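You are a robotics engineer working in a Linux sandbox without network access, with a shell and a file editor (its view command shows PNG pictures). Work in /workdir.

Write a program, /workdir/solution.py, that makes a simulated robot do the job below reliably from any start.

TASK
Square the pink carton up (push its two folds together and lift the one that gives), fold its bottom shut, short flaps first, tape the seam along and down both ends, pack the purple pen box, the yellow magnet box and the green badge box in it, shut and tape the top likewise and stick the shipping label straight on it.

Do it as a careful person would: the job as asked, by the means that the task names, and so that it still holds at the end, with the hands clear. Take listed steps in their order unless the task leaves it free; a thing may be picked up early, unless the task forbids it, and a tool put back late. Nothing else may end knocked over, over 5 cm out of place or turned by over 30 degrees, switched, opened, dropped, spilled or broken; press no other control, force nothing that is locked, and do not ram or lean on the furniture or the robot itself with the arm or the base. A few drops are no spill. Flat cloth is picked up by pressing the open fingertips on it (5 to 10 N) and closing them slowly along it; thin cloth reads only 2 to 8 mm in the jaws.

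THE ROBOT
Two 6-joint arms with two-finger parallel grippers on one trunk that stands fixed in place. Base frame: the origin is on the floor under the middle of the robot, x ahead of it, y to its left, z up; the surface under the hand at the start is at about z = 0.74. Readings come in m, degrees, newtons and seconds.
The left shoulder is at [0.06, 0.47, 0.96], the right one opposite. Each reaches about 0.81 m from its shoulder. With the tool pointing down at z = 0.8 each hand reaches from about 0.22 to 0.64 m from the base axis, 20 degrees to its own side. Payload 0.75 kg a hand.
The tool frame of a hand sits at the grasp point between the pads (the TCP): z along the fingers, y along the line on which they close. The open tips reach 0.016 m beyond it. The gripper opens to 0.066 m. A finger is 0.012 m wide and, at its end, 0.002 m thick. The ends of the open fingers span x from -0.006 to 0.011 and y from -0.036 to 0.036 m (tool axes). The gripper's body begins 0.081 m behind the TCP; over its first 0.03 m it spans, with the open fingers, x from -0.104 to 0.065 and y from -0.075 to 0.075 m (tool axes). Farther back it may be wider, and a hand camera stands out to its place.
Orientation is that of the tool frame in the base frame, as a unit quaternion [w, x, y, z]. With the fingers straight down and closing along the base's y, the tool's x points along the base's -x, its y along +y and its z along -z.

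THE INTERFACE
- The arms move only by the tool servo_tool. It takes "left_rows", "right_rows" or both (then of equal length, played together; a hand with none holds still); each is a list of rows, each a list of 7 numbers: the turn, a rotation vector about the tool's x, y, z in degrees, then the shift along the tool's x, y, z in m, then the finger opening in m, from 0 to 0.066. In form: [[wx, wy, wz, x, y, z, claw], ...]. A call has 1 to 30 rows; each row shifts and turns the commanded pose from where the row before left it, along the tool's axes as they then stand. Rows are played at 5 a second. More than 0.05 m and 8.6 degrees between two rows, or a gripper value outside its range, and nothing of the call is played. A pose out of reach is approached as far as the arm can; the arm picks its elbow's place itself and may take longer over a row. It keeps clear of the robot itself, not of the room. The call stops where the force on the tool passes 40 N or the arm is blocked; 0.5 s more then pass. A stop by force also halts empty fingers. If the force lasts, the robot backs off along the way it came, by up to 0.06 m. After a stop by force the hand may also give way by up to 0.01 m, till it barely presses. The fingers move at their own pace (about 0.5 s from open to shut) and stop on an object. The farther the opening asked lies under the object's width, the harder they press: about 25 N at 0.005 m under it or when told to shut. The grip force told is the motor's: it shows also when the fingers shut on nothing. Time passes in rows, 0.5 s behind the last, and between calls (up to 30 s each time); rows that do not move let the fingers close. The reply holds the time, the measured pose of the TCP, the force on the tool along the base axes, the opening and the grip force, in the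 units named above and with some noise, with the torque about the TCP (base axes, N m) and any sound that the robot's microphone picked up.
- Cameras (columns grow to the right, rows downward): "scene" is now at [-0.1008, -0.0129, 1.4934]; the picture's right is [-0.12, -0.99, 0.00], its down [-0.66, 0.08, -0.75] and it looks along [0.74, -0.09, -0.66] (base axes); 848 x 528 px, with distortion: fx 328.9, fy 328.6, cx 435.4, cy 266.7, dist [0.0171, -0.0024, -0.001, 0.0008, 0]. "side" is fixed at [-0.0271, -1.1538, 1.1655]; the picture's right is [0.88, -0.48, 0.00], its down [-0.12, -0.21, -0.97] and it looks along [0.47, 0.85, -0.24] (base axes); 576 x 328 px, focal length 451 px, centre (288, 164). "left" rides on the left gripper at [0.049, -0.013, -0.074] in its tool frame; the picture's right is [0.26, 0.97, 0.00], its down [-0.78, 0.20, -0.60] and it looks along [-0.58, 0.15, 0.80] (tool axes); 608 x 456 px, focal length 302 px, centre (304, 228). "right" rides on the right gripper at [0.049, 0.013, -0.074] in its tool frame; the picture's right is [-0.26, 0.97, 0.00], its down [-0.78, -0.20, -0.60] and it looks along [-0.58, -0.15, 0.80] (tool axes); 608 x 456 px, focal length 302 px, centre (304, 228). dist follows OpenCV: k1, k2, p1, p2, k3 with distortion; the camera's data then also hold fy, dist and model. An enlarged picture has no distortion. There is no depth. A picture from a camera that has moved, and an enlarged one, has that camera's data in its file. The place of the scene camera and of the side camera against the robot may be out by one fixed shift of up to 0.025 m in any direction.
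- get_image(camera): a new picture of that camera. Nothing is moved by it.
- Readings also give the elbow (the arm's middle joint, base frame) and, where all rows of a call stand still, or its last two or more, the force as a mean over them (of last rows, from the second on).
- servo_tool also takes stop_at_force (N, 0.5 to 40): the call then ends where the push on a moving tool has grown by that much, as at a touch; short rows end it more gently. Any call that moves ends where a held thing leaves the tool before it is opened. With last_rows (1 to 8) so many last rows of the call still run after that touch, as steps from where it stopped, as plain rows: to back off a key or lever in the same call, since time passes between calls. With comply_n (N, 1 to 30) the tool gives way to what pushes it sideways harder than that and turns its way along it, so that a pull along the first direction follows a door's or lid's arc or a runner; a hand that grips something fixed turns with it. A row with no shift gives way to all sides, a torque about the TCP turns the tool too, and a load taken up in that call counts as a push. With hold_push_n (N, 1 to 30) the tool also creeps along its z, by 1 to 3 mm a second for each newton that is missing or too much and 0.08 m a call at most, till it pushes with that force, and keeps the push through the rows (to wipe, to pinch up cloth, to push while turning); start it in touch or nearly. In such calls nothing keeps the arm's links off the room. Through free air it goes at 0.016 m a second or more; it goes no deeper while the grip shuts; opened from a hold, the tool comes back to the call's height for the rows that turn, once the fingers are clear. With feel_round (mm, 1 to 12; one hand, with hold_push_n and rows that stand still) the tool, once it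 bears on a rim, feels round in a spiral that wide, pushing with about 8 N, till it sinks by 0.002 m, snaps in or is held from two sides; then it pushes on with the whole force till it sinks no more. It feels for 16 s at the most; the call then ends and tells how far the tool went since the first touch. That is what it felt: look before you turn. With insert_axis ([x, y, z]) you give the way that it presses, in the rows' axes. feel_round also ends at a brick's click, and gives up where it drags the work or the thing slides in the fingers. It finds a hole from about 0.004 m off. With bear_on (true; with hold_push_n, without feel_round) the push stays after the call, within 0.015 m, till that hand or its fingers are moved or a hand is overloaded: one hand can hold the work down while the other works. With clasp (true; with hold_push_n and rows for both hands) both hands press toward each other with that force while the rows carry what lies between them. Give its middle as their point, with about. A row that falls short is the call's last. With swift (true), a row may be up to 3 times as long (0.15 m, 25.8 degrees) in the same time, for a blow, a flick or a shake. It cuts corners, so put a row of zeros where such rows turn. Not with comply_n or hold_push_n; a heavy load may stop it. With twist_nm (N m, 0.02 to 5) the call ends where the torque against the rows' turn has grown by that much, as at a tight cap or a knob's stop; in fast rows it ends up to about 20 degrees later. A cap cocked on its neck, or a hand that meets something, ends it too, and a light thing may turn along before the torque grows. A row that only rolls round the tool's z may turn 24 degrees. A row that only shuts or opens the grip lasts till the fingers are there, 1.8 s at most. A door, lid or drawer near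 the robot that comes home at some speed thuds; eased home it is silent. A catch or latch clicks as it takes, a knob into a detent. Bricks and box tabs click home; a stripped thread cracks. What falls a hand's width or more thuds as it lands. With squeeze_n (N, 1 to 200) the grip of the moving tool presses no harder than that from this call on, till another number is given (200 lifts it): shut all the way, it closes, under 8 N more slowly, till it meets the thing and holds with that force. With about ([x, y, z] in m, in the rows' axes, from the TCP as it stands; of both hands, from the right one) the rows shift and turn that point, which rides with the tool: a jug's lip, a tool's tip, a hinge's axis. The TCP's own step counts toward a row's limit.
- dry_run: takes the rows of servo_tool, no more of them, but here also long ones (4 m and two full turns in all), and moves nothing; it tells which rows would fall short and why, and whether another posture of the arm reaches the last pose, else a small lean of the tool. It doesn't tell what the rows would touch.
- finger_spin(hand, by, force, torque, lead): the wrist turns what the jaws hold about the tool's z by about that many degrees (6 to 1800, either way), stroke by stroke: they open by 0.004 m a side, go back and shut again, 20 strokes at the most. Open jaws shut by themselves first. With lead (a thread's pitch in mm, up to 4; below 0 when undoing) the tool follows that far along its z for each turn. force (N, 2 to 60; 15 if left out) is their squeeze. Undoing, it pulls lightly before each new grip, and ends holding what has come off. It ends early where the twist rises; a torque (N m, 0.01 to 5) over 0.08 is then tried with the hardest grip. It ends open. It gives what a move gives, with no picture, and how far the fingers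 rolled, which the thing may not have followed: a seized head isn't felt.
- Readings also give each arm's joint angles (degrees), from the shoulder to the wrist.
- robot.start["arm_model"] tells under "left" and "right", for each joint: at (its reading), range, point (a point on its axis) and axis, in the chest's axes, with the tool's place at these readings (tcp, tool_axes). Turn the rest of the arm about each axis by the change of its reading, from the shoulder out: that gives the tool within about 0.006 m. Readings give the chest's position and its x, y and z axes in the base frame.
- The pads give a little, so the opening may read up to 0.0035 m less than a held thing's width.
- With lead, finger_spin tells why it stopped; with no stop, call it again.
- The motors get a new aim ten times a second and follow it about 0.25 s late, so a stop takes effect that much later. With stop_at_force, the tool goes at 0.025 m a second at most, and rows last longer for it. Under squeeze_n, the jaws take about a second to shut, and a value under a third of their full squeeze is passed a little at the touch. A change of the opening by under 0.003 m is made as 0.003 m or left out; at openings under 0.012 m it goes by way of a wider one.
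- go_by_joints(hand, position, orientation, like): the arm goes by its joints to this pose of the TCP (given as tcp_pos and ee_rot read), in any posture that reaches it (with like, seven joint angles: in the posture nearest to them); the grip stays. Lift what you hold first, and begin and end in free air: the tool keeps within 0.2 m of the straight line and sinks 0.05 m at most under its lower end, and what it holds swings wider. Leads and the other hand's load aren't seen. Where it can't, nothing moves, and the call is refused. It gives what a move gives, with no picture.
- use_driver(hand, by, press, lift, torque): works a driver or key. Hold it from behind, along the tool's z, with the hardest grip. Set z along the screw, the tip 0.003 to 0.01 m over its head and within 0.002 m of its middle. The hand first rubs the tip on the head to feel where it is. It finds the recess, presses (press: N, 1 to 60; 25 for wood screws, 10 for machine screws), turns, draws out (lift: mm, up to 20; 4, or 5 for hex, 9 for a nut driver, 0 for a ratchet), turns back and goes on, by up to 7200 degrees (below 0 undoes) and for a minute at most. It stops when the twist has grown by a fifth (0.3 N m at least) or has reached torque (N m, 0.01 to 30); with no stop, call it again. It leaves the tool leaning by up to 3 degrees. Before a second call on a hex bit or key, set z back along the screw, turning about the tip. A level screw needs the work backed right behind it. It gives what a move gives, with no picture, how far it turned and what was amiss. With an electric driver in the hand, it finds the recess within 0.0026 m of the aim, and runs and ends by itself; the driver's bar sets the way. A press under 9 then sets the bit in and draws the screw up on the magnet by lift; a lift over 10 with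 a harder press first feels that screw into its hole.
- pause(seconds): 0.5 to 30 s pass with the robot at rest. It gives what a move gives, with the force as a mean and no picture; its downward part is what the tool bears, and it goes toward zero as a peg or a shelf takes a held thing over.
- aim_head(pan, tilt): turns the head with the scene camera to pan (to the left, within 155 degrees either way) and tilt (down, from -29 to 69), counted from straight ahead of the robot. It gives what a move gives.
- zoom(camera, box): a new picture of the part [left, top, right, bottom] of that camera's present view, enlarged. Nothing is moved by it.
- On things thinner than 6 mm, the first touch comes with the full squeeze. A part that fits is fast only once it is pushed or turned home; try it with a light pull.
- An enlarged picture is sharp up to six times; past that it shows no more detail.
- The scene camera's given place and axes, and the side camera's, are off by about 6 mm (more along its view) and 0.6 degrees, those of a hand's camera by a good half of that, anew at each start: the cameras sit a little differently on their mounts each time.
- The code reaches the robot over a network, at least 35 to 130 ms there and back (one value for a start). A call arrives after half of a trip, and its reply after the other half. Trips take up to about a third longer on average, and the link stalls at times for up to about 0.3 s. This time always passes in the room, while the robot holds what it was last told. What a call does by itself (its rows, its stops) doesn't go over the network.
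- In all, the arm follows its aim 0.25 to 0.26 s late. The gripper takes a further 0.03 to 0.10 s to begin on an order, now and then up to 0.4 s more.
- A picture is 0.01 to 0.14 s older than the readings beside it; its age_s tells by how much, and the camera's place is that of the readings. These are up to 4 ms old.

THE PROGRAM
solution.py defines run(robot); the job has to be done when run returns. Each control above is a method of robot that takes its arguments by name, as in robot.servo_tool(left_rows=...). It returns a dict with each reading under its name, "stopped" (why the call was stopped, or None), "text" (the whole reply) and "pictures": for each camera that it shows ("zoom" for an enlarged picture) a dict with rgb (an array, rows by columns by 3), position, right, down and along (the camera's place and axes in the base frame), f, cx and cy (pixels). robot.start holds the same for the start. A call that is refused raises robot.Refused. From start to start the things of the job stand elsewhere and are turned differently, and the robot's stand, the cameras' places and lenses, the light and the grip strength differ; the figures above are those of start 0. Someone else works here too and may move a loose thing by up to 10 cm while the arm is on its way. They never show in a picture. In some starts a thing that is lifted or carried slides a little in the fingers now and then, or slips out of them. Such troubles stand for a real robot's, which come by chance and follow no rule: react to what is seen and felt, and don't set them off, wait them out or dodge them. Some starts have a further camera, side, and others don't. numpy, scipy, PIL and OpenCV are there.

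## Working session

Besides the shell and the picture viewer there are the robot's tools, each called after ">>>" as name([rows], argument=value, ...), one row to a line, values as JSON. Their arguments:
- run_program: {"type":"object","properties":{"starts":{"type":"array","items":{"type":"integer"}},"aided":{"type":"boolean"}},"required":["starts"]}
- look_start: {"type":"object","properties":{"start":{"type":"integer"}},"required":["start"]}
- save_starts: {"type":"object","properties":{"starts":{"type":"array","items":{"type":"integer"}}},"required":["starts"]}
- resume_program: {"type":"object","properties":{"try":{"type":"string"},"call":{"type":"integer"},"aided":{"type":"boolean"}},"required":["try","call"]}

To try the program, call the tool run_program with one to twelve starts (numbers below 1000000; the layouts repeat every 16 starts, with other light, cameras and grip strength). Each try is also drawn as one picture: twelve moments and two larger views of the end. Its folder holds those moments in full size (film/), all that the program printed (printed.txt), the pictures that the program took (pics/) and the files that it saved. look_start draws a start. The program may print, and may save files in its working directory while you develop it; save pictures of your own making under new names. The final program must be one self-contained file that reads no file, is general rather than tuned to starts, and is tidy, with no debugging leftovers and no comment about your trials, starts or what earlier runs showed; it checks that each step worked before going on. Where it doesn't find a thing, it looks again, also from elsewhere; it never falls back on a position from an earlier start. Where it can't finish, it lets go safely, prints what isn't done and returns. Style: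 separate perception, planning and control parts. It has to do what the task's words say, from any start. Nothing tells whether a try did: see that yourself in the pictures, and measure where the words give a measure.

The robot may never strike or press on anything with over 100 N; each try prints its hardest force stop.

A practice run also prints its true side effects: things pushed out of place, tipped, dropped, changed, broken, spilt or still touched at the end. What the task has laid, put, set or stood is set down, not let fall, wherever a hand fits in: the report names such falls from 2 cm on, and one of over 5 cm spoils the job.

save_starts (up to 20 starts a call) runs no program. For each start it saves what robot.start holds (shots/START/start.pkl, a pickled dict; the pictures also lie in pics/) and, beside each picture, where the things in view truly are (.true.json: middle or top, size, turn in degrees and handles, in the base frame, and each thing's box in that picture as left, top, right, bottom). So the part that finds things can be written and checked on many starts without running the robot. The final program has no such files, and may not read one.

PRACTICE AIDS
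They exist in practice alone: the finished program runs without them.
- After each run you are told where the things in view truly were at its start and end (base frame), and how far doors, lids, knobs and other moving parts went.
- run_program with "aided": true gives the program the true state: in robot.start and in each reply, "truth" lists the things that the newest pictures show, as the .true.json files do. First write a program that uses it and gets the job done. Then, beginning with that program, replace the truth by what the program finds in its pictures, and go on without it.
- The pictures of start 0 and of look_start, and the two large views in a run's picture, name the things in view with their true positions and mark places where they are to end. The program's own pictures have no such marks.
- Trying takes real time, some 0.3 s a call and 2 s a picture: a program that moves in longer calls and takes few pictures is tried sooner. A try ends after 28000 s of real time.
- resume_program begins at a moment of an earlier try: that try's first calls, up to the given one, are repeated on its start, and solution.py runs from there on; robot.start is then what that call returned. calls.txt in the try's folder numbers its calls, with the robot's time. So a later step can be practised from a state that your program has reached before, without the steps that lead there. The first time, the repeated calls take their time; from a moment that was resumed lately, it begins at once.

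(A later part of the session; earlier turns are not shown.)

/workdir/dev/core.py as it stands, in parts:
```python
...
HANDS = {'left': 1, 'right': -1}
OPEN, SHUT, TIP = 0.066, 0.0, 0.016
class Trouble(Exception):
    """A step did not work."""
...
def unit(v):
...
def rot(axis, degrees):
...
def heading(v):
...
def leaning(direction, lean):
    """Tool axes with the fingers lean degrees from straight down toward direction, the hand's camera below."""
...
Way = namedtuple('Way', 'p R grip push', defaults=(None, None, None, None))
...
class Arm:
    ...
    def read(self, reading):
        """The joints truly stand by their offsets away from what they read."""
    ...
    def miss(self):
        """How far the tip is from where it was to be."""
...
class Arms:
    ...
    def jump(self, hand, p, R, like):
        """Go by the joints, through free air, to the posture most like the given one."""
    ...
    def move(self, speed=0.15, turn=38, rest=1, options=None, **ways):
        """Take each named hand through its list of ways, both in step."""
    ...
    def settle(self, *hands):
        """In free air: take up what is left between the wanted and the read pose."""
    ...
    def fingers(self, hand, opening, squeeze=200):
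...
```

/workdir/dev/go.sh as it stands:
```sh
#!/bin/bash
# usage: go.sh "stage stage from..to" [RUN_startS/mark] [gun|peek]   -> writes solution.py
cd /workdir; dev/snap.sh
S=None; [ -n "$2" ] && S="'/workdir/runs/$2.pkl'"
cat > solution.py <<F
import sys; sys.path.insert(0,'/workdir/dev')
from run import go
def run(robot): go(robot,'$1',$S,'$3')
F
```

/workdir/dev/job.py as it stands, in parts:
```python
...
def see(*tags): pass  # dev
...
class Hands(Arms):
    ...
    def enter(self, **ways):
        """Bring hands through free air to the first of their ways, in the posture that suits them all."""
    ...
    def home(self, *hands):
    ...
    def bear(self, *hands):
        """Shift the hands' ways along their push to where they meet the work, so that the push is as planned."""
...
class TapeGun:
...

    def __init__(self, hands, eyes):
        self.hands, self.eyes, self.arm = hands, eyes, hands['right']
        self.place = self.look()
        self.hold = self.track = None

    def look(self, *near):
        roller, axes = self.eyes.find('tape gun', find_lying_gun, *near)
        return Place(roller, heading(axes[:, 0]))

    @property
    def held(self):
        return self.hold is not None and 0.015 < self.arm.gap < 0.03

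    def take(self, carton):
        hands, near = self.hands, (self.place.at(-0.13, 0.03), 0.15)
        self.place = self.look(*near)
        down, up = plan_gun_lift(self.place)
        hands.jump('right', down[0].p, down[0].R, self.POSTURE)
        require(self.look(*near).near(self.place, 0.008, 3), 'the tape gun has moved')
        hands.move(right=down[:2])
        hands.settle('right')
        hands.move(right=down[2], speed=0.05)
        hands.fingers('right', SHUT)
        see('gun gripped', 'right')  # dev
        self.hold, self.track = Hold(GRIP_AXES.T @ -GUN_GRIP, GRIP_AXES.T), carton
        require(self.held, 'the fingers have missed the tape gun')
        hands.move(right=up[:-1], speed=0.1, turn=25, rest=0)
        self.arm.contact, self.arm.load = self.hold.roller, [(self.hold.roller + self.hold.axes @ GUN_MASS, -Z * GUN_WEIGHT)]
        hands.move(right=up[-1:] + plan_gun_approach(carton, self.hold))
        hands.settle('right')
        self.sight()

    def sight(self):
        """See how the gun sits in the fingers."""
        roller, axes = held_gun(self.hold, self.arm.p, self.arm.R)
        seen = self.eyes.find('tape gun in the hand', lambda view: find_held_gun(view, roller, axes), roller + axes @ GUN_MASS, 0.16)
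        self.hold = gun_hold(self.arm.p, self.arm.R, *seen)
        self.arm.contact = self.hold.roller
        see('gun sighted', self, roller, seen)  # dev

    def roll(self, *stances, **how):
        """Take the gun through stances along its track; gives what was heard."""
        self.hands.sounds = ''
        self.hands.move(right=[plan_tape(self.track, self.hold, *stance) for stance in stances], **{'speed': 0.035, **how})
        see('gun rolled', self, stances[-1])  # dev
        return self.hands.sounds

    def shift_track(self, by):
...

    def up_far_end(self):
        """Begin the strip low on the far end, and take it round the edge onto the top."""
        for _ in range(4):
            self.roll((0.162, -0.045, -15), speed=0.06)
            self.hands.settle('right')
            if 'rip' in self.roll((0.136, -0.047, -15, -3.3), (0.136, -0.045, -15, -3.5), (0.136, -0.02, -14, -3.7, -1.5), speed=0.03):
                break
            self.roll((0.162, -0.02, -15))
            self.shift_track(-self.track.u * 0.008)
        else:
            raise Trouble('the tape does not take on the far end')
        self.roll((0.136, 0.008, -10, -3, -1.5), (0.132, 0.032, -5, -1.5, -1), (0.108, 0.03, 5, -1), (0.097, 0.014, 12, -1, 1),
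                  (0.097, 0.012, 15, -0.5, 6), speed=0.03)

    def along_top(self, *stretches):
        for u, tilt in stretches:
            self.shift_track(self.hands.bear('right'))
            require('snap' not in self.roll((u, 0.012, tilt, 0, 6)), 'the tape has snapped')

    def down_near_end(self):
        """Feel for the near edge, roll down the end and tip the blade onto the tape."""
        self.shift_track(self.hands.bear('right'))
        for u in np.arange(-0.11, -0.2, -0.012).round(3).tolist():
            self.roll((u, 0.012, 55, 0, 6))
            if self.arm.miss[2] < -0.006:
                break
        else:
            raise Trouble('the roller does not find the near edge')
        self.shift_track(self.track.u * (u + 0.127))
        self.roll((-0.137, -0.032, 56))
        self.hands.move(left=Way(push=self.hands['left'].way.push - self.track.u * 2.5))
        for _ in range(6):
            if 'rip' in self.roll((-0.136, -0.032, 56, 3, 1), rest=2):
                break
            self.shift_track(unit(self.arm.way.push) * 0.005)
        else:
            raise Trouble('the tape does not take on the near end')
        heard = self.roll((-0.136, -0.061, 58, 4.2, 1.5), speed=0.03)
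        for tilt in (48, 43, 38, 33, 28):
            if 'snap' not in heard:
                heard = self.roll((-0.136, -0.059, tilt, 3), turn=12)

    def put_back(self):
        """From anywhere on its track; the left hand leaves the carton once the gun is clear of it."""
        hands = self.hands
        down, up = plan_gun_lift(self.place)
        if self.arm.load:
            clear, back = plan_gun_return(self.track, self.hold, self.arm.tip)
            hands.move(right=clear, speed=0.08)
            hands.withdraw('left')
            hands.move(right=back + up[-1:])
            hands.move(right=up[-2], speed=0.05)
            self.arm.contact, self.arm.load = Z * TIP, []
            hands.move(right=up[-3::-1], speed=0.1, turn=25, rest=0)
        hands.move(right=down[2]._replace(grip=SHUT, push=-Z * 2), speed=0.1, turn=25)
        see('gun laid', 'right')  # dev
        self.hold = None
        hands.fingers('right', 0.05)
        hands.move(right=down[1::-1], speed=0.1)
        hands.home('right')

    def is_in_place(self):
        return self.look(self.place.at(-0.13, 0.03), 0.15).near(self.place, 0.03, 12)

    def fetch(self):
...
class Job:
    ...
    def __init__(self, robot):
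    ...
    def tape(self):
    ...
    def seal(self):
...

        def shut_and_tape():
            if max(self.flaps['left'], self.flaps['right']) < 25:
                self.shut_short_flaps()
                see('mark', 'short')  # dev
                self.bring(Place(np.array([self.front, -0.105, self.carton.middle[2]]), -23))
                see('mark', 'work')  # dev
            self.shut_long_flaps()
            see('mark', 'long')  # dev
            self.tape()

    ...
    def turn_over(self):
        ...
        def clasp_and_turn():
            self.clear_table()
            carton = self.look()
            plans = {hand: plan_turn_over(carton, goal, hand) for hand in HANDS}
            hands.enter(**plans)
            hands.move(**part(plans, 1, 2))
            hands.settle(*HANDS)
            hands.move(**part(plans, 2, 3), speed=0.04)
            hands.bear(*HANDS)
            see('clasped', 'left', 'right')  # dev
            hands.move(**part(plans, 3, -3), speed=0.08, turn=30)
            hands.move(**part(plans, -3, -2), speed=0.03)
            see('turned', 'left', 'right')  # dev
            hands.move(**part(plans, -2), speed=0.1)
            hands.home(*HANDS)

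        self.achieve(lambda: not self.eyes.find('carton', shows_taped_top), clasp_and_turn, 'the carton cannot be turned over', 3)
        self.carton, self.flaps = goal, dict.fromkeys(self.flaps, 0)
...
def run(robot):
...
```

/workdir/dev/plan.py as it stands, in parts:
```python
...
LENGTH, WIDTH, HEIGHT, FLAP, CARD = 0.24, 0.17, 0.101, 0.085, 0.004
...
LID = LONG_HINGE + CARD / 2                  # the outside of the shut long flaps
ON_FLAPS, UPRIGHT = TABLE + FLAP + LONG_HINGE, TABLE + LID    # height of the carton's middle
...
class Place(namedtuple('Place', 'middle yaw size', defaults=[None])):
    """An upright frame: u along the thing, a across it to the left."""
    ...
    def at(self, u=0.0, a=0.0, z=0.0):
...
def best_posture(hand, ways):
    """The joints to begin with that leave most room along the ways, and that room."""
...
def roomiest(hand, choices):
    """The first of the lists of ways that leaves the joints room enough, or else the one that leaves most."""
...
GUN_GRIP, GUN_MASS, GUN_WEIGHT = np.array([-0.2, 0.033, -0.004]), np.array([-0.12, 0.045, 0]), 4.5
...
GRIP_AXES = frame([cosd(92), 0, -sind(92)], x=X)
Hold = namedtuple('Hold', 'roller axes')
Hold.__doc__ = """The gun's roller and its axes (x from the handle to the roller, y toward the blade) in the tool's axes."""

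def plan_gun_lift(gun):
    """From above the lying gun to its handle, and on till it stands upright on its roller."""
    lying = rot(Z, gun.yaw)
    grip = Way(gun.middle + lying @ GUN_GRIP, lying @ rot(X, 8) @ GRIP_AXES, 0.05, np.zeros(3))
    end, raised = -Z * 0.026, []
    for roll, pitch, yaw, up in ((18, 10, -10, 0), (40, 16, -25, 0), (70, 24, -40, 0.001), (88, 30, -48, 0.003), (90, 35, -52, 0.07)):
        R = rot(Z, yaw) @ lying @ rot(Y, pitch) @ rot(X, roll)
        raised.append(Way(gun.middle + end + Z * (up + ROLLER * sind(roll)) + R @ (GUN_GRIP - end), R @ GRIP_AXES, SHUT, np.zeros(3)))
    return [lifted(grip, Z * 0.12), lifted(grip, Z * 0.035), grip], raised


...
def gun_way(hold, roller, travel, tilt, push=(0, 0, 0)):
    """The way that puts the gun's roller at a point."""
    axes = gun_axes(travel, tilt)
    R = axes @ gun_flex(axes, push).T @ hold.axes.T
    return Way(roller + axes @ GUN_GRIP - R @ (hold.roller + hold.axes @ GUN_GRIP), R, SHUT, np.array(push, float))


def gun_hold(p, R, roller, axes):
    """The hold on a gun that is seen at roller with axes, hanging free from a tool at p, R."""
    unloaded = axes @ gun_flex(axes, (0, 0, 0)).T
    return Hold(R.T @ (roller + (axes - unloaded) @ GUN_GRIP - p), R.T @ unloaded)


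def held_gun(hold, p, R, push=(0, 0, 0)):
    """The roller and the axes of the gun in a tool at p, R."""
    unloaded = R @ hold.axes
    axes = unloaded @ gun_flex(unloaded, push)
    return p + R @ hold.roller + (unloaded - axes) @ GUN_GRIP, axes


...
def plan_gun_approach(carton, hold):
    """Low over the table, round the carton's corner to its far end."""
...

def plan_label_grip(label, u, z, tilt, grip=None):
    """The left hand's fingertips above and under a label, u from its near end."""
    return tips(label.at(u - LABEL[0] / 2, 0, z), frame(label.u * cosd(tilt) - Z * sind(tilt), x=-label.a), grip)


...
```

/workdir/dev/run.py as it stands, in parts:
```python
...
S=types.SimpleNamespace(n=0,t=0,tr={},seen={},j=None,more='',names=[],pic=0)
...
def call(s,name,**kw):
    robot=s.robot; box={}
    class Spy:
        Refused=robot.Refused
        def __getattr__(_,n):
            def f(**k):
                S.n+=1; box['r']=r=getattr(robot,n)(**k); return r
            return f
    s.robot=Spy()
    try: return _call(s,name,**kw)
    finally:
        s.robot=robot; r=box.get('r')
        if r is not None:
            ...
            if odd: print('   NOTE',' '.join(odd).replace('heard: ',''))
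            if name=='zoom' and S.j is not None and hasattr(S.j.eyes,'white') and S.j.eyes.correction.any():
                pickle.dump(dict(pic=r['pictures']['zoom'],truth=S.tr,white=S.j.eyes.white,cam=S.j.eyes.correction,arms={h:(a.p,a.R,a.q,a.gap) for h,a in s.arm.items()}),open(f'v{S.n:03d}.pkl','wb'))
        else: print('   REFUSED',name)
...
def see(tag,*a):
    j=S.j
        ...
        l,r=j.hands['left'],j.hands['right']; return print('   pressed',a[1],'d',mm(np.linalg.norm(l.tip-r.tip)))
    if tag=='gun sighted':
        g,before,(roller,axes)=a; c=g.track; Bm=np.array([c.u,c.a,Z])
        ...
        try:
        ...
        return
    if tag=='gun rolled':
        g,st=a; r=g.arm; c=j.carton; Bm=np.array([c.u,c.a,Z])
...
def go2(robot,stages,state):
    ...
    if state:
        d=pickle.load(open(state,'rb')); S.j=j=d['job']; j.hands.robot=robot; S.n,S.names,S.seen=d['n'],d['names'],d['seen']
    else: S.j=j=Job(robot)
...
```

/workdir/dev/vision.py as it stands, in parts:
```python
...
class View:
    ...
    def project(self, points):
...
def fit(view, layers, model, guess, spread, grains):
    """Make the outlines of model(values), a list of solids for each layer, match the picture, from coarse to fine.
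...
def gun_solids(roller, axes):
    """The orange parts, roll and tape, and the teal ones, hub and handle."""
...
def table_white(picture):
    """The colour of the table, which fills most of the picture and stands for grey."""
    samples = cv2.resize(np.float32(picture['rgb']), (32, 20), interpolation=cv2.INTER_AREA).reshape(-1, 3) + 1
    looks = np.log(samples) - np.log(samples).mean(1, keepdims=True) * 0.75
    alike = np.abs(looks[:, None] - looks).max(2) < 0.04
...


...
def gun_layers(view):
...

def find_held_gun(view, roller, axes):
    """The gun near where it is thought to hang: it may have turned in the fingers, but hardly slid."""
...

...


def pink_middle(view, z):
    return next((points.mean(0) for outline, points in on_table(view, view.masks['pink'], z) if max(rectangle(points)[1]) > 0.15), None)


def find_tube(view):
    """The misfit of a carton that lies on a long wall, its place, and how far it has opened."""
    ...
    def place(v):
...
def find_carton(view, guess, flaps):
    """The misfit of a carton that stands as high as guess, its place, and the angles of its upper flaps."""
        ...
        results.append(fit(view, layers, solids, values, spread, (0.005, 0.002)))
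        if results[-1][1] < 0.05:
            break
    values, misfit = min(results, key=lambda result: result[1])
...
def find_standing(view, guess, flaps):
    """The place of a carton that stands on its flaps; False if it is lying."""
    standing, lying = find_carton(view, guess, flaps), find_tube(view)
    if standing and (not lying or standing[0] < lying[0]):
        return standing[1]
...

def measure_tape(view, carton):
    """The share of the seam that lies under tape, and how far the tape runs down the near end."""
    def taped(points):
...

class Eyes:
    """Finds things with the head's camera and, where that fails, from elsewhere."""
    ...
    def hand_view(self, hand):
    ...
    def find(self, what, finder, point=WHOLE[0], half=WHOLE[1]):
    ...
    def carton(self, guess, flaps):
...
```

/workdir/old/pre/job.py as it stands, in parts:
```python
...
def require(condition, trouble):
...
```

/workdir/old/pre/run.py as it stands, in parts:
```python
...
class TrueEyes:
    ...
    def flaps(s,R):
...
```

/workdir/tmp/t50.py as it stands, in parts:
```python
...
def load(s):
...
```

View /workdir/tmp/s.png

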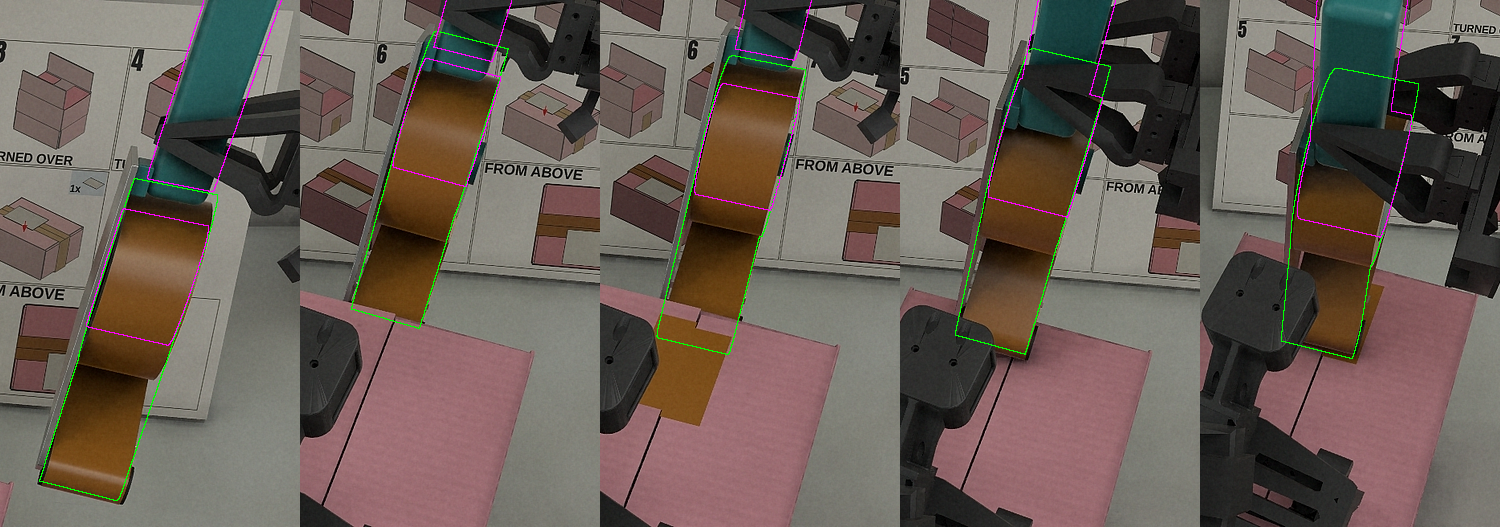

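```bash
cd /workdir; python3 - <<'EOF'
p='/workdir/dev/vision.py'; s=open(p).read()
a=s.index('def find_held_gun('); b=s.index('def pink_middle(')
s=s[:a]+'''def find_held_gun(view, hold, p, R, push):
    """How the gun sits in a tool at p, R: it may have swung round the line on which the fingers close."""
    def solids(v):
        return gun_solids(*held_gun(hold.moved(*v), p, R, push))
    values, misfit = fit(view, gun_layers(view), solids, [0, 0], [0.002, 8], (0.012, 0.005, 0.002))
    print('   held', np.round(values[0] * 1000), np.round(values[1], 1), round(misfit, 2))  # dev
    return hold.moved(*values) if misfit < 0.7 else None


'''+s[b:]
s=s.replace('''    """The colour of the table, which fills most of the picture and stands for grey."""
    samples = cv2.resize(np.float32(picture['rgb']), (32, 20), interpolation=cv2.INTER_AREA).reshape(-1, 3) + 1
''','''    """The colour of the table, which stands for grey: the commonest of the light and pale ones."""
    samples = cv2.resize(np.float32(picture['rgb']), (32, 20), interpolation=cv2.INTER_AREA).reshape(-1, 3) + 1
    paleness = samples.min(1) ** 2 / samples.max(1)
    samples = samples[paleness > 0.7 * np.percentile(paleness, 90)]
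''')
s=s.replace("        if results[-1][1] < 0.05:\n","        if results[-1][1] < 0.08:\n")
s=s.replace('''    standing, lying = find_carton(view, guess, flaps), find_tube(view)
''','''    standing = find_carton(view, guess, flaps)
    lying = None if standing and standing[0] < 0.03 else find_tube(view)
''')
a=s.index('def measure_tape('); b=s.index('class Eyes')
s=s[:a]+'''def taped(view, points):
    """For each row of points, whether it lies under tape."""
    return cv2.remap(np.uint8(view.masks['orange']), np.float32(view.project(points)), None, cv2.INTER_NEAREST).mean(1) > 0.6


def measure_seam(view, carton):
    """The share of the seam that lies under tape."""
    return taped(view, [[carton.at(u, a, LID) for a in np.linspace(-0.015, 0.015, 7)] for u in np.arange(-0.112, 0.113, 0.004)]).mean()


def measure_leg(view, carton, end):
    """How far the tape runs down the far (1) or the near (-1) end."""
    depths = np.arange(0.014, 0.08, 0.002)
    rows = taped(view, [[carton.at(end * (LENGTH / 2 + CARD), a, LID - down) for a in np.linspace(-0.015, 0.015, 7)] for down in depths])
    return depths[0] + 0.002 * np.argmin(np.r_[rows, False])


'''+s[b:]
open(p,'w').write(s)

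p='/workdir/dev/plan.py'; s=open(p).read()
a=s.index("Hold = namedtuple"); b=s.index('def plan_gun_lift(')
s=s[:a]+'''

class Hold(namedtuple('Hold', 'grip axes')):
    """The gun's grip point and its axes (x from the handle to the roller, y toward the blade) in the tool's axes."""

    @property
    def roller(self):
        return self.grip - self.axes @ GUN_GRIP

    def moved(self, aside, swing):
        return Hold(self.grip + self.axes @ Z * aside, self.axes @ rot(Y, swing))


FRESH_HOLD = Hold(np.zeros(3), GRIP_AXES.T @ rot(Z, -2))


'''+s[b:]
s=s.replace("Way(roller + axes @ GUN_GRIP - R @ (hold.roller + hold.axes @ GUN_GRIP), R,","Way(roller + axes @ GUN_GRIP - R @ hold.grip, R,")
a=s.index("def gun_hold("); b=s.index('def held_gun(')
s=s[:a]+s[b:]
s=s.replace("def held_gun(hold, p, R, push=(0, 0, 0)):","def held_gun(hold, p, R, push):")
s=s.replace("return p + R @ hold.roller + (unloaded - axes) @ GUN_GRIP, axes","return p + R @ hold.grip - axes @ GUN_GRIP, axes")
s=s.replace('''def plan_label_grip(''','''def plan_far_look(carton):
    """The right hand's camera looks at the carton's far end."""
    point = carton.at(0.225, -0.11, LID + 0.025)
    return Way(point, leaning(unit((carton.at(LENGTH / 2) - point) * [1, 1, 0]), 0), OPEN)


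def plan_label_grip(''',1)
open(p,'w').write(s)

p='/workdir/dev/job.py'; s=open(p).read()
a=s.index("    def __init__(self, hands, eyes):\n        self.hands, self.eyes, self.arm"); b=s.index('    def roll(self')
s=s[:a]+'''    def __init__(self, hands, eyes):
        self.hands, self.eyes, self.arm = hands, eyes, hands['right']
        self.place = self.look()
        self.hold = self.track = None
        self.taken = False

    def look(self, *near):
        roller, axes = self.eyes.find('tape gun', find_lying_gun, *near)
        return Place(roller, heading(axes[:, 0]))

    @property
    def held(self):
        return self.hold is not None and 0.015 < self.arm.gap < 0.03

    def take(self, carton):
        hands, near = self.hands, (self.place.at(-0.13, 0.03), 0.15)
        lying = self.look(*near)
        if not self.taken and not lying.near(self.place, 0.035, 15):
            self.place = lying
        down, up = plan_gun_lift(lying)
        hands.jump('right', down[0].p, down[0].R, self.POSTURE)
        require(self.look(*near).near(lying, 0.008, 3), 'the tape gun has moved')
        hands.move(right=down[:2])
        hands.settle('right')
        hands.move(right=down[2], speed=0.05)
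        hands.fingers('right', SHUT)
        see('gun gripped', 'right')  # dev
        self.hold, self.track, self.taken = FRESH_HOLD, carton, True
        require(self.held, 'the fingers have missed the tape gun')
        hands.move(right=up[:-1], speed=0.1, turn=25, rest=0)
        self.arm.contact, self.arm.load = self.hold.roller, [(self.hold.roller + self.hold.axes @ GUN_MASS, -Z * GUN_WEIGHT)]
        hands.move(right=up[-1:] + plan_gun_approach(carton, self.hold))

    def sight(self):
        """See how the gun sits in the fingers."""
        arm = self.arm
        self.hold = self.eyes.find('tape gun in the hand', lambda view: find_held_gun(view, self.hold, arm.p, arm.R, arm.way.push), arm.p - Z * 0.06, 0.16)
        arm.contact = self.hold.roller

'''+s[b:]
a=s.index("    def up_far_end("); b=s.index('    def down_near_end(')
s=s[:a]+'''    def up_far_end(self):
        """Begin the strip low on the far end, and take it up and round the edge; it tears if it spans far."""
        for _ in range(4):
            self.roll((0.162, -0.047, -15), speed=0.08)
            self.sight()
            self.roll((0.162, -0.047, -15))
            self.hands.settle('right')
            if 'rip' in self.roll((0.136, -0.049, -15, -3.3), (0.136, -0.047, -15, -3.5), (0.136, -0.022, -14, -3.7, -1.5), speed=0.03):
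                break
            self.roll((0.162, -0.02, -15))
            self.shift_track(-self.track.u * 0.008)
        else:
            raise Trouble('the tape does not take on the far end')
        self.roll((0.136, -0.003, -13, -3.7, -1.5), speed=0.03)
        self.roll((0.136, 0.012, -10, -2.5, -1.5), speed=0.03)
        for _ in range(3):
            heard = self.roll((0.134, 0.03, -5, -1, -0.5), (0.114, 0.028, 5, -0.5), (0.106, 0.014, 12, -0.5, 1), (0.106, 0.012, 15, -0.5, 6), speed=0.03)
            require('snap' not in heard, 'the tape has torn at the far edge')
            if self.arm.miss[2] > -0.01:
                return
            self.shift_track(-self.track.u * 0.01)
        raise Trouble('the roller does not find the top')

    def along_top(self, *stretches):
        for u, tilt in stretches:
            self.shift_track(self.hands.bear('right'))
            self.sight()
            require('snap' not in self.roll((u, 0.012, tilt, 0, 6)), 'the tape has torn')

'''+s[b:]
s=s.replace('''        self.hold = None
        hands.fingers('right', 0.05)
        hands.move(right=down[1::-1], speed=0.1)
        hands.home('right')
''','''        self.hold = None
        hands.fingers('right', 0.05)
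        hands.move(right=down[1::-1], speed=0.1)
        hands.home('right')
''')
s=s.replace('''        return self.look(self.place.at(-0.13, 0.03), 0.15).near(self.place, 0.03, 12)
''','''        self.taken = self.taken and not self.look(self.place.at(-0.13, 0.03), 0.15).near(self.place, 0.03, 12)
        return not self.taken
''')
a=s.index("            self.look()\n            seam, leg"); b=s.index('        def shut_and_tape(')
s=s[:a]+'''            carton = self.look()
            if min(self.flaps['left'], self.flaps['right']) < 75:
                return False
            view = self.eyes.view(carton.middle, 0.18)
            print('   tape', measure_seam(view, carton), measure_leg(view, carton, -1))  # dev
            return measure_seam(view, carton) > 0.95 and measure_leg(view, carton, -1) > 0.034 and far_leg(carton) > 0.034

        def far_leg(carton):
            self.hands.enter(right=[plan_far_look(carton)])
            view = self.eyes.hand_view('right')
            self.hands.home('right')
            print('   far leg', measure_leg(view, carton, 1))  # dev
            return measure_leg(view, carton, 1)

'''+s[b:]
open(p,'w').write(s)
p='/workdir/dev/run.py'; s=open(p).read()
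a=s.index("    if tag=='gun sighted':"); b=s.index("    if tag=='gun rolled':")
s=s[:a]+s[b:]
s=s.replace("j.hands.robot=robot; S.n,","j.hands.robot=robot; getattr(j,'gun',j).__dict__.setdefault('taken',False); S.n,")
s=s.replace("if name=='zoom' and","if (name=='zoom' or kw.get('camera') in HANDS) and").replace("pic=r['pictures']['zoom']","pic=list(r['pictures'].values())[0]")
open(p,'w').write(s)
EOF
cat > tmp/t65.py <<'EOF'
from t50 import *
for front in (.40,.425):
  for z in (ON_FLAPS,UPRIGHT):
    for dx,dy,dyaw in ((0,0,0),(.02,0,5),(.01,.02,5),(-.01,-.02,-5)):
        c=Place(np.array([front+dx,-.105+dy,z]),-23+dyaw); w=plan_far_look(c); print(front,z,w.p,best_posture('right',[w]))
import glob
for s in (20,23,26,28,32):
    st=pickle.load(open(f'/workdir/shots/{s}/start.pkl','rb')); print(s,[table_white(st['pictures'][h]) for h in ('left','right','scene')])
for f in sorted(glob.glob('/workdir/runs/099*/v*_table.pkl')+glob.glob('/workdir/runs/100*/v*_table.pkl')):
    p=pickle.load(open(f,'rb'))['pic']; print(f[14:27],table_white(p),p['rgb'][330:350,700:740].mean((0,1)))
print([pickle.load(open(f'/workdir/runs/100_start{s}/cal.pkl','rb'))[0] for s in (20,23,26,28)])
EOF
cd tmp; python3 t65.py
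```

```text
0.4 0.8765 [ 0.56413317 -0.29417004  0.955     ] (array([ 19.22758754,  38.61150102,  51.84934456,   0.        ,
        89.53915442, -91.44019261]), np.float64(26.849344558959203))
0.4 0.8765 [ 0.59999585 -0.27914504  0.955     ] (array([ 19.46533489,  56.72834996,  17.78588737,   0.        ,
       105.48576267, -96.20244526]), np.float64(-7.214112626772142))
0.4 0.8765 [ 0.58999585 -0.25914504  0.955     ] (array([ 21.69477316,  54.061562  ,  23.02814399,   0.        ,
       102.91029401, -93.97300699]), np.float64(-1.9718560113853485))
0.4 0.8765 [ 0.53702134 -0.32775534  0.955     ] (array([ 16.60423867,  29.56806927,  67.46485987,   0.        ,
        82.96707085, -89.06354148]), np.float64(40.43193072525649))
0.4 0.7935 [ 0.56413317 -0.29417004  0.872     ] (array([ 19.22758754,  41.37607723,  62.88471968,   0.        ,
        75.73920309, -91.44019261]), np.float64(28.623922765112624))
0.4 0.7935 [ 0.59999585 -0.27914504  0.872     ] (array([ 19.46533489,  52.22892802,  42.51236578,   0.        ,
        85.2587062 , -96.20244526]), np.float64(17.51236577919653))
0.4 0.7935 [ 0.58999585 -0.25914504  0.872     ] (array([ 21.69477316,  51.40858566,  44.08158287,   0.        ,
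        84.50983147, -93.97300699]), np.float64(18.591414344422105))
0.4 0.7935 [ 0.53702134 -0.32775534  0.872     ] (array([ 16.60423867,  33.78822771,  76.57355391,   0.        ,
        69.63821839, -89.06354148]), np.float64(36.211772292945895))
0.425 0.8765 [ 0.58913317 -0.29417004  0.955     ] (array([ 18.38155075,  46.70462598,  37.07942476,   0.        ,
        96.21594926, -92.2862294 ]), np.float64(12.079424762221322))
0.425 0.8765 [ 0.62499585 -0.27914504  0.955     ] (None, -90.0)
0.425 0.8765 [ 0.61499585 -0.25914504  0.955     ] (None, -90.0)
0.425 0.8765 [ 0.56202134 -0.32775534  0.955     ] (array([ 15.81975225,  35.31058547,  57.66160409,   0.        ,
        87.02781044, -89.8480279 ]), np.float64(32.66160409391918))
0.425 0.7935 [ 0.58913317 -0.29417004  0.872     ] (array([ 18.38155075,  47.41374196,  51.65678928,   0.        ,
        80.92946876, -92.2862294 ]), np.float64(22.58625804318818))
0.425 0.7935 [ 0.62499585 -0.27914504  0.872     ] (None, -90.0)
0.425 0.7935 [ 0.61499585 -0.25914504  0.872     ] (array([ 20.80287017,  63.7206197 ,  20.06418924,   0.        ,
        96.21519106, -94.86490997]), np.float64(-4.935810756451708))
0.425 0.7935 [ 0.56202134 -0.32775534  0.872     ] (array([ 15.81975225,  38.67053145,  67.8229432 ,   0.        ,
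        73.50652535, -89.8480279 ]), np.float64(31.32946854768751))
20 [array([143.48315, 142.51593, 136.02448], dtype=float32), array([148.20822, 137.59811, 126.74723], dtype=float32), array([163.59589, 154.09949, 146.16809], dtype=float32)]
23 [array([163.80055, 159.1819 , 143.72621], dtype=float32), array([147.15053 , 138.23178 , 121.096954], dtype=float32), array([147.0985  , 141.25941 , 126.201965], dtype=float32)]
26 [array([132.54987 , 133.9677  , 126.808395], dtype=float32), array([136.72855, 130.25806, 117.11728], dtype=float32), array([137.7946  , 135.90582 , 127.598076], dtype=float32)]
28 [array([184.75346, 169.97462, 150.95522], dtype=float32), array([163.09972, 156.26872, 140.98708], dtype=float32), array([200.17255, 181.4747 , 159.30518], dtype=float32)]
32 [array([135.6466 , 136.72577, 125.54733], dtype=float32), array([168.89427, 160.39383, 141.98663], dtype=float32), array([135.1413 , 133.66432, 125.48593], dtype=float32)]
099_start1/v0 [177.38461 163.24437 146.82265] [183.1975  167.56    149.50875]
099_start13/v [198.07906 189.45694 166.26822] [186.03875 177.86    155.25875]
099_start14/v [135.84503 136.9208  129.39906] [143.91625 145.76    139.34875]
099_start3/v0 [111.95228 108.89148 101.3522 ] [124.665  121.4925 113.305 ]
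100_start20/v [145.14142 138.47862 131.04272] [156.92375 142.1875  137.09625]
100_start23/v [139.13298 133.99136 118.8475 ] [165.7625  109.35125 105.24875]
100_start26/v [125.9464   126.118706 119.43414 ] [136.18125 136.405   128.87   ]
100_start28/v [160.81476 147.83592 128.08891] [165.22125 150.465   128.615  ]
[array([139.24161 , 133.9195  , 125.257416], dtype=float32), array([131.65884, 127.659  , 112.73213], dtype=float32), array([116.64245, 117.4335 , 112.17663], dtype=float32), array([152.84369 , 139.90707 , 123.372574], dtype=float32)]
```

```bash
cd /workdir; python3 - <<'EOF'
p='/workdir/dev/vision.py'; s=open(p).read()
s=s.replace('''    paleness = samples.min(1) ** 2 / samples.max(1)
    samples = samples[paleness > 0.7 * np.percentile(paleness, 90)]
''','''    samples = samples[samples.max(1) > 0.45 * np.percentile(samples.max(1), 90)]
    paleness = samples.min(1) / samples.max(1)
    samples = samples[paleness > 0.85 * np.percentile(paleness, 85)]
''')
open(p,'w').write(s)
p='/workdir/dev/plan.py'; s=open(p).read()
s=s.replace('''    point = carton.at(0.225, -0.11, LID + 0.025)
    return Way(point, leaning(unit((carton.at(LENGTH / 2) - point) * [1, 1, 0]), 0), OPEN)
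''','''    points = (carton.at(u, a, LID + 0.025) for u, a in ((0.225, -0.11), (0.205, -0.125), (0.19, -0.145)))
    return roomiest('right', ([Way(point, leaning(unit((carton.at(LENGTH / 2) - point) * [1, 1, 0]), 0), OPEN)] for point in points))
''')
open(p,'w').write(s)
p='/workdir/dev/job.py'; s=open(p).read()
s=s.replace("right=[plan_far_look(carton)]","right=plan_far_look(carton)")
open(p,'w').write(s)
EOF
sed -i 's/w=plan_far_look(c); print(front,z,w.p,best_posture(.right.,\[w\]))/print(round(best_posture("right",plan_far_look(c))[1]),end=" ")/' tmp/t65.py; cd tmp; python3 t65.py | tr -d '\n' | sed 's/array//g; s/dtype=float32//g; s/ \+/ /g' | cut -c1-1900; cd ..; dev/go.sh "tape seal..stick_label" 101_start32/long gun
```

```text
27 19 20 40 29 18 19 36 12 19 21 33 23 18 19 31 20 [([143.48315, 142.51593, 136.02448], ), ([148.20822, 137.59811, 126.74723], ), ([163.59589, 154.09949, 146.16809], )]23 [([163.80055, 159.1819 , 143.72621], ), ([147.15053 , 138.23178 , 121.096954], ), ([147.0985 , 141.25941 , 126.201965], )]26 [([132.54987 , 133.9677 , 126.808395], ), ([136.72855, 130.25806, 117.11728], ), ([137.7946 , 135.90582 , 127.598076], )]28 [([184.75346, 169.97462, 150.95522], ), ([163.09972, 156.26872, 140.98708], ), ([200.17255, 181.4747 , 159.30518], )]32 [([135.6466 , 136.72577, 125.54733], ), ([168.89427, 160.39383, 141.98663], ), ([135.1413 , 133.66432, 125.48593], )]099_start1/v0 [177.38461 163.24437 146.82265] [183.1975 167.56 149.50875]099_start13/v [198.07906 189.45694 166.26822] [186.03875 177.86 155.25875]099_start14/v [135.84503 136.9208 129.39906] [143.91625 145.76 139.34875]099_start3/v0 [111.95228 108.89148 101.3522 ] [124.665 121.4925 113.305 ]100_start20/v [145.14142 138.47862 131.04272] [156.92375 142.1875 137.09625]100_start23/v [139.13298 133.99136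 118.8475 ] [165.7625 109.35125 105.24875]100_start26/v [125.9464 126.118706 119.43414 ] [136.18125 136.405 128.87 ]100_start28/v [160.81476 147.83592 128.08891] [165.22125 150.465 128.615 ][([139.24161 , 133.9195 , 125.257416], ), ([131.65884, 127.659 , 112.73213], ), ([116.64245, 117.4335 , 112.17663], ), ([152.84369 , 139.90707 , 123.372574], )]
```

>>> resume_program(try="101_start32", call=207, aided=true)

```text
start 32: the program ran to its end; ended at 1290 s after 541 calls; force stops 0; side effects: none; picture: runs/103_start32/film.png
truly, at the start (base frame, m): pink carton middle [0.484, -0.11, 0.742], turned -94.0 degrees; purple pen box middle [0.449, 0.227, 0.755], turned 104.0 degrees; pink carton inside top [0.44, -0.107, 0.828], turned -94.0 degrees; yellow magnet box middle [0.347, 0.117, 0.756], turned 147.0 degrees; green badge box middle [0.484, 0.087, 0.758], turned -165.0 degrees; shipping label middle [0.653, 0.113, 0.815], turned -112.0 degrees; pink carton front bottom flap middle [0.39, -0.104, 0.742], turned to 0.0 degrees (shut 90.0, open 0.0); pink carton left bottom flap middle [0.397, -0.069, 0.749], turned to 0.0 degrees (shut 90.0, open 0.0); pink carton back bottom flap middle [0.379, -0.274, 0.752], turned to 0.0 degrees (shut 90.0, open 0.0); pink carton right bottom flap middle [0.381, -0.309, 0.745], turned to -0.0 degrees (shut 90.0, open 0.0); pink carton left wall middle [0.486, -0.075, 0.749], turned to 2.0 degrees (shut 90.0, open 0.0); pink carton back wall middle [0.473, -0.28, 0.752], turned to 178.0 degrees (shut 90.0, open 0.0); pink carton right wall middle [0.47, -0.315, 0.745], turned to 2.0 degrees (shut 90.0, open 0.0); pink carton left top flap middle [0.576, -0.081, 0.749], turned to 0.0 degrees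 (shut 90.0, open 0.0); pink carton front top flap middle [0.578, -0.117, 0.742], turned to 0.0 degrees (shut 90.0, open 0.0); pink carton back top flap middle [0.566, -0.286, 0.752], turned to 0.0 degrees (shut 90.0, open 0.0)
truly, at the end (base frame, m): pink carton middle [0.392, -0.176, 0.792], turned 161.0 degrees; purple pen box middle [0.378, -0.121, 0.762], turned 160.0 degrees; pink carton inside top [0.42, -0.094, 0.748], turned 161.0 degrees; yellow magnet box middle [0.377, -0.04, 0.763], turned 162.0 degrees; green badge box middle [0.447, -0.064, 0.764], turned 163.0 degrees; shipping label middle [0.653, 0.113, 0.815], turned -112.0 degrees; teal tape gun middle [0.561, -0.503, 0.769], turned 9.0 degrees; pink carton front top flap middle [0.406, -0.135, 0.843], turned to 90.2 degrees (shut 90.0, open 0.0)
truly, parts that move: pink carton front bottom flap turns from 90 (shut) to 0 (open) degrees: 0 at the start, -38.3 to 90.3 on the way, 90 at the end; pink carton left bottom flap turns from 90 (shut) to 0 (open) degrees: 0 at the start, 0 to 148.7 on the way, 89.7 at the end; pink carton back bottom flap turns from 90 (shut) to 0 (open) degrees: 0 at the start, -41.9 to 90.4 on the way, 90 at the end; pink carton right bottom flap turns from 90 (shut) to 0 (open) degrees: -0 at the start, -0 to 158 on the way, 89.7 at the end; pink carton left wall turns from 90 (shut) to 0 (open) degrees: 2 at the start, 2 to 135 on the way, 87.7 at the end; pink carton back wall turns from 90 (shut) to 0 (open) degrees: 178 at the start, 45 to 178 on the way, 92.3 at the end; pink carton right wall turns from 90 (shut) to 0 (open) degrees: 2 at the start, 2 to 135 on the way, 87.7 at the end; pink carton left top flap turns from 90 (shut) to 0 (open) degrees: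 0 at the start, -0.1 to 157.7 on the way, 96.2 at the end
/workdir/dev/cart.py:17: UserWarning: Optimal rotation is not uniquely or poorly defined for the given sets of vectors.
  R=Rot.align_vectors(B-B.mean(0),A-A.mean(0))[0].as_matrix(); c=B.mean(0)-R@A.mean(0)
Setback: the tape gun in the hand is not to be seen
Setback: the tape gun in the hand is not to be seen
Setback: the tape gun is out of its place
Setback: the tape gun is out of its place
Setback: the tape gun is out of its place
Setback: the tape gun is out of its place
TROUBLE seal2 the tape gun cannot be put back
MARK long5 call 671 t 1188
```

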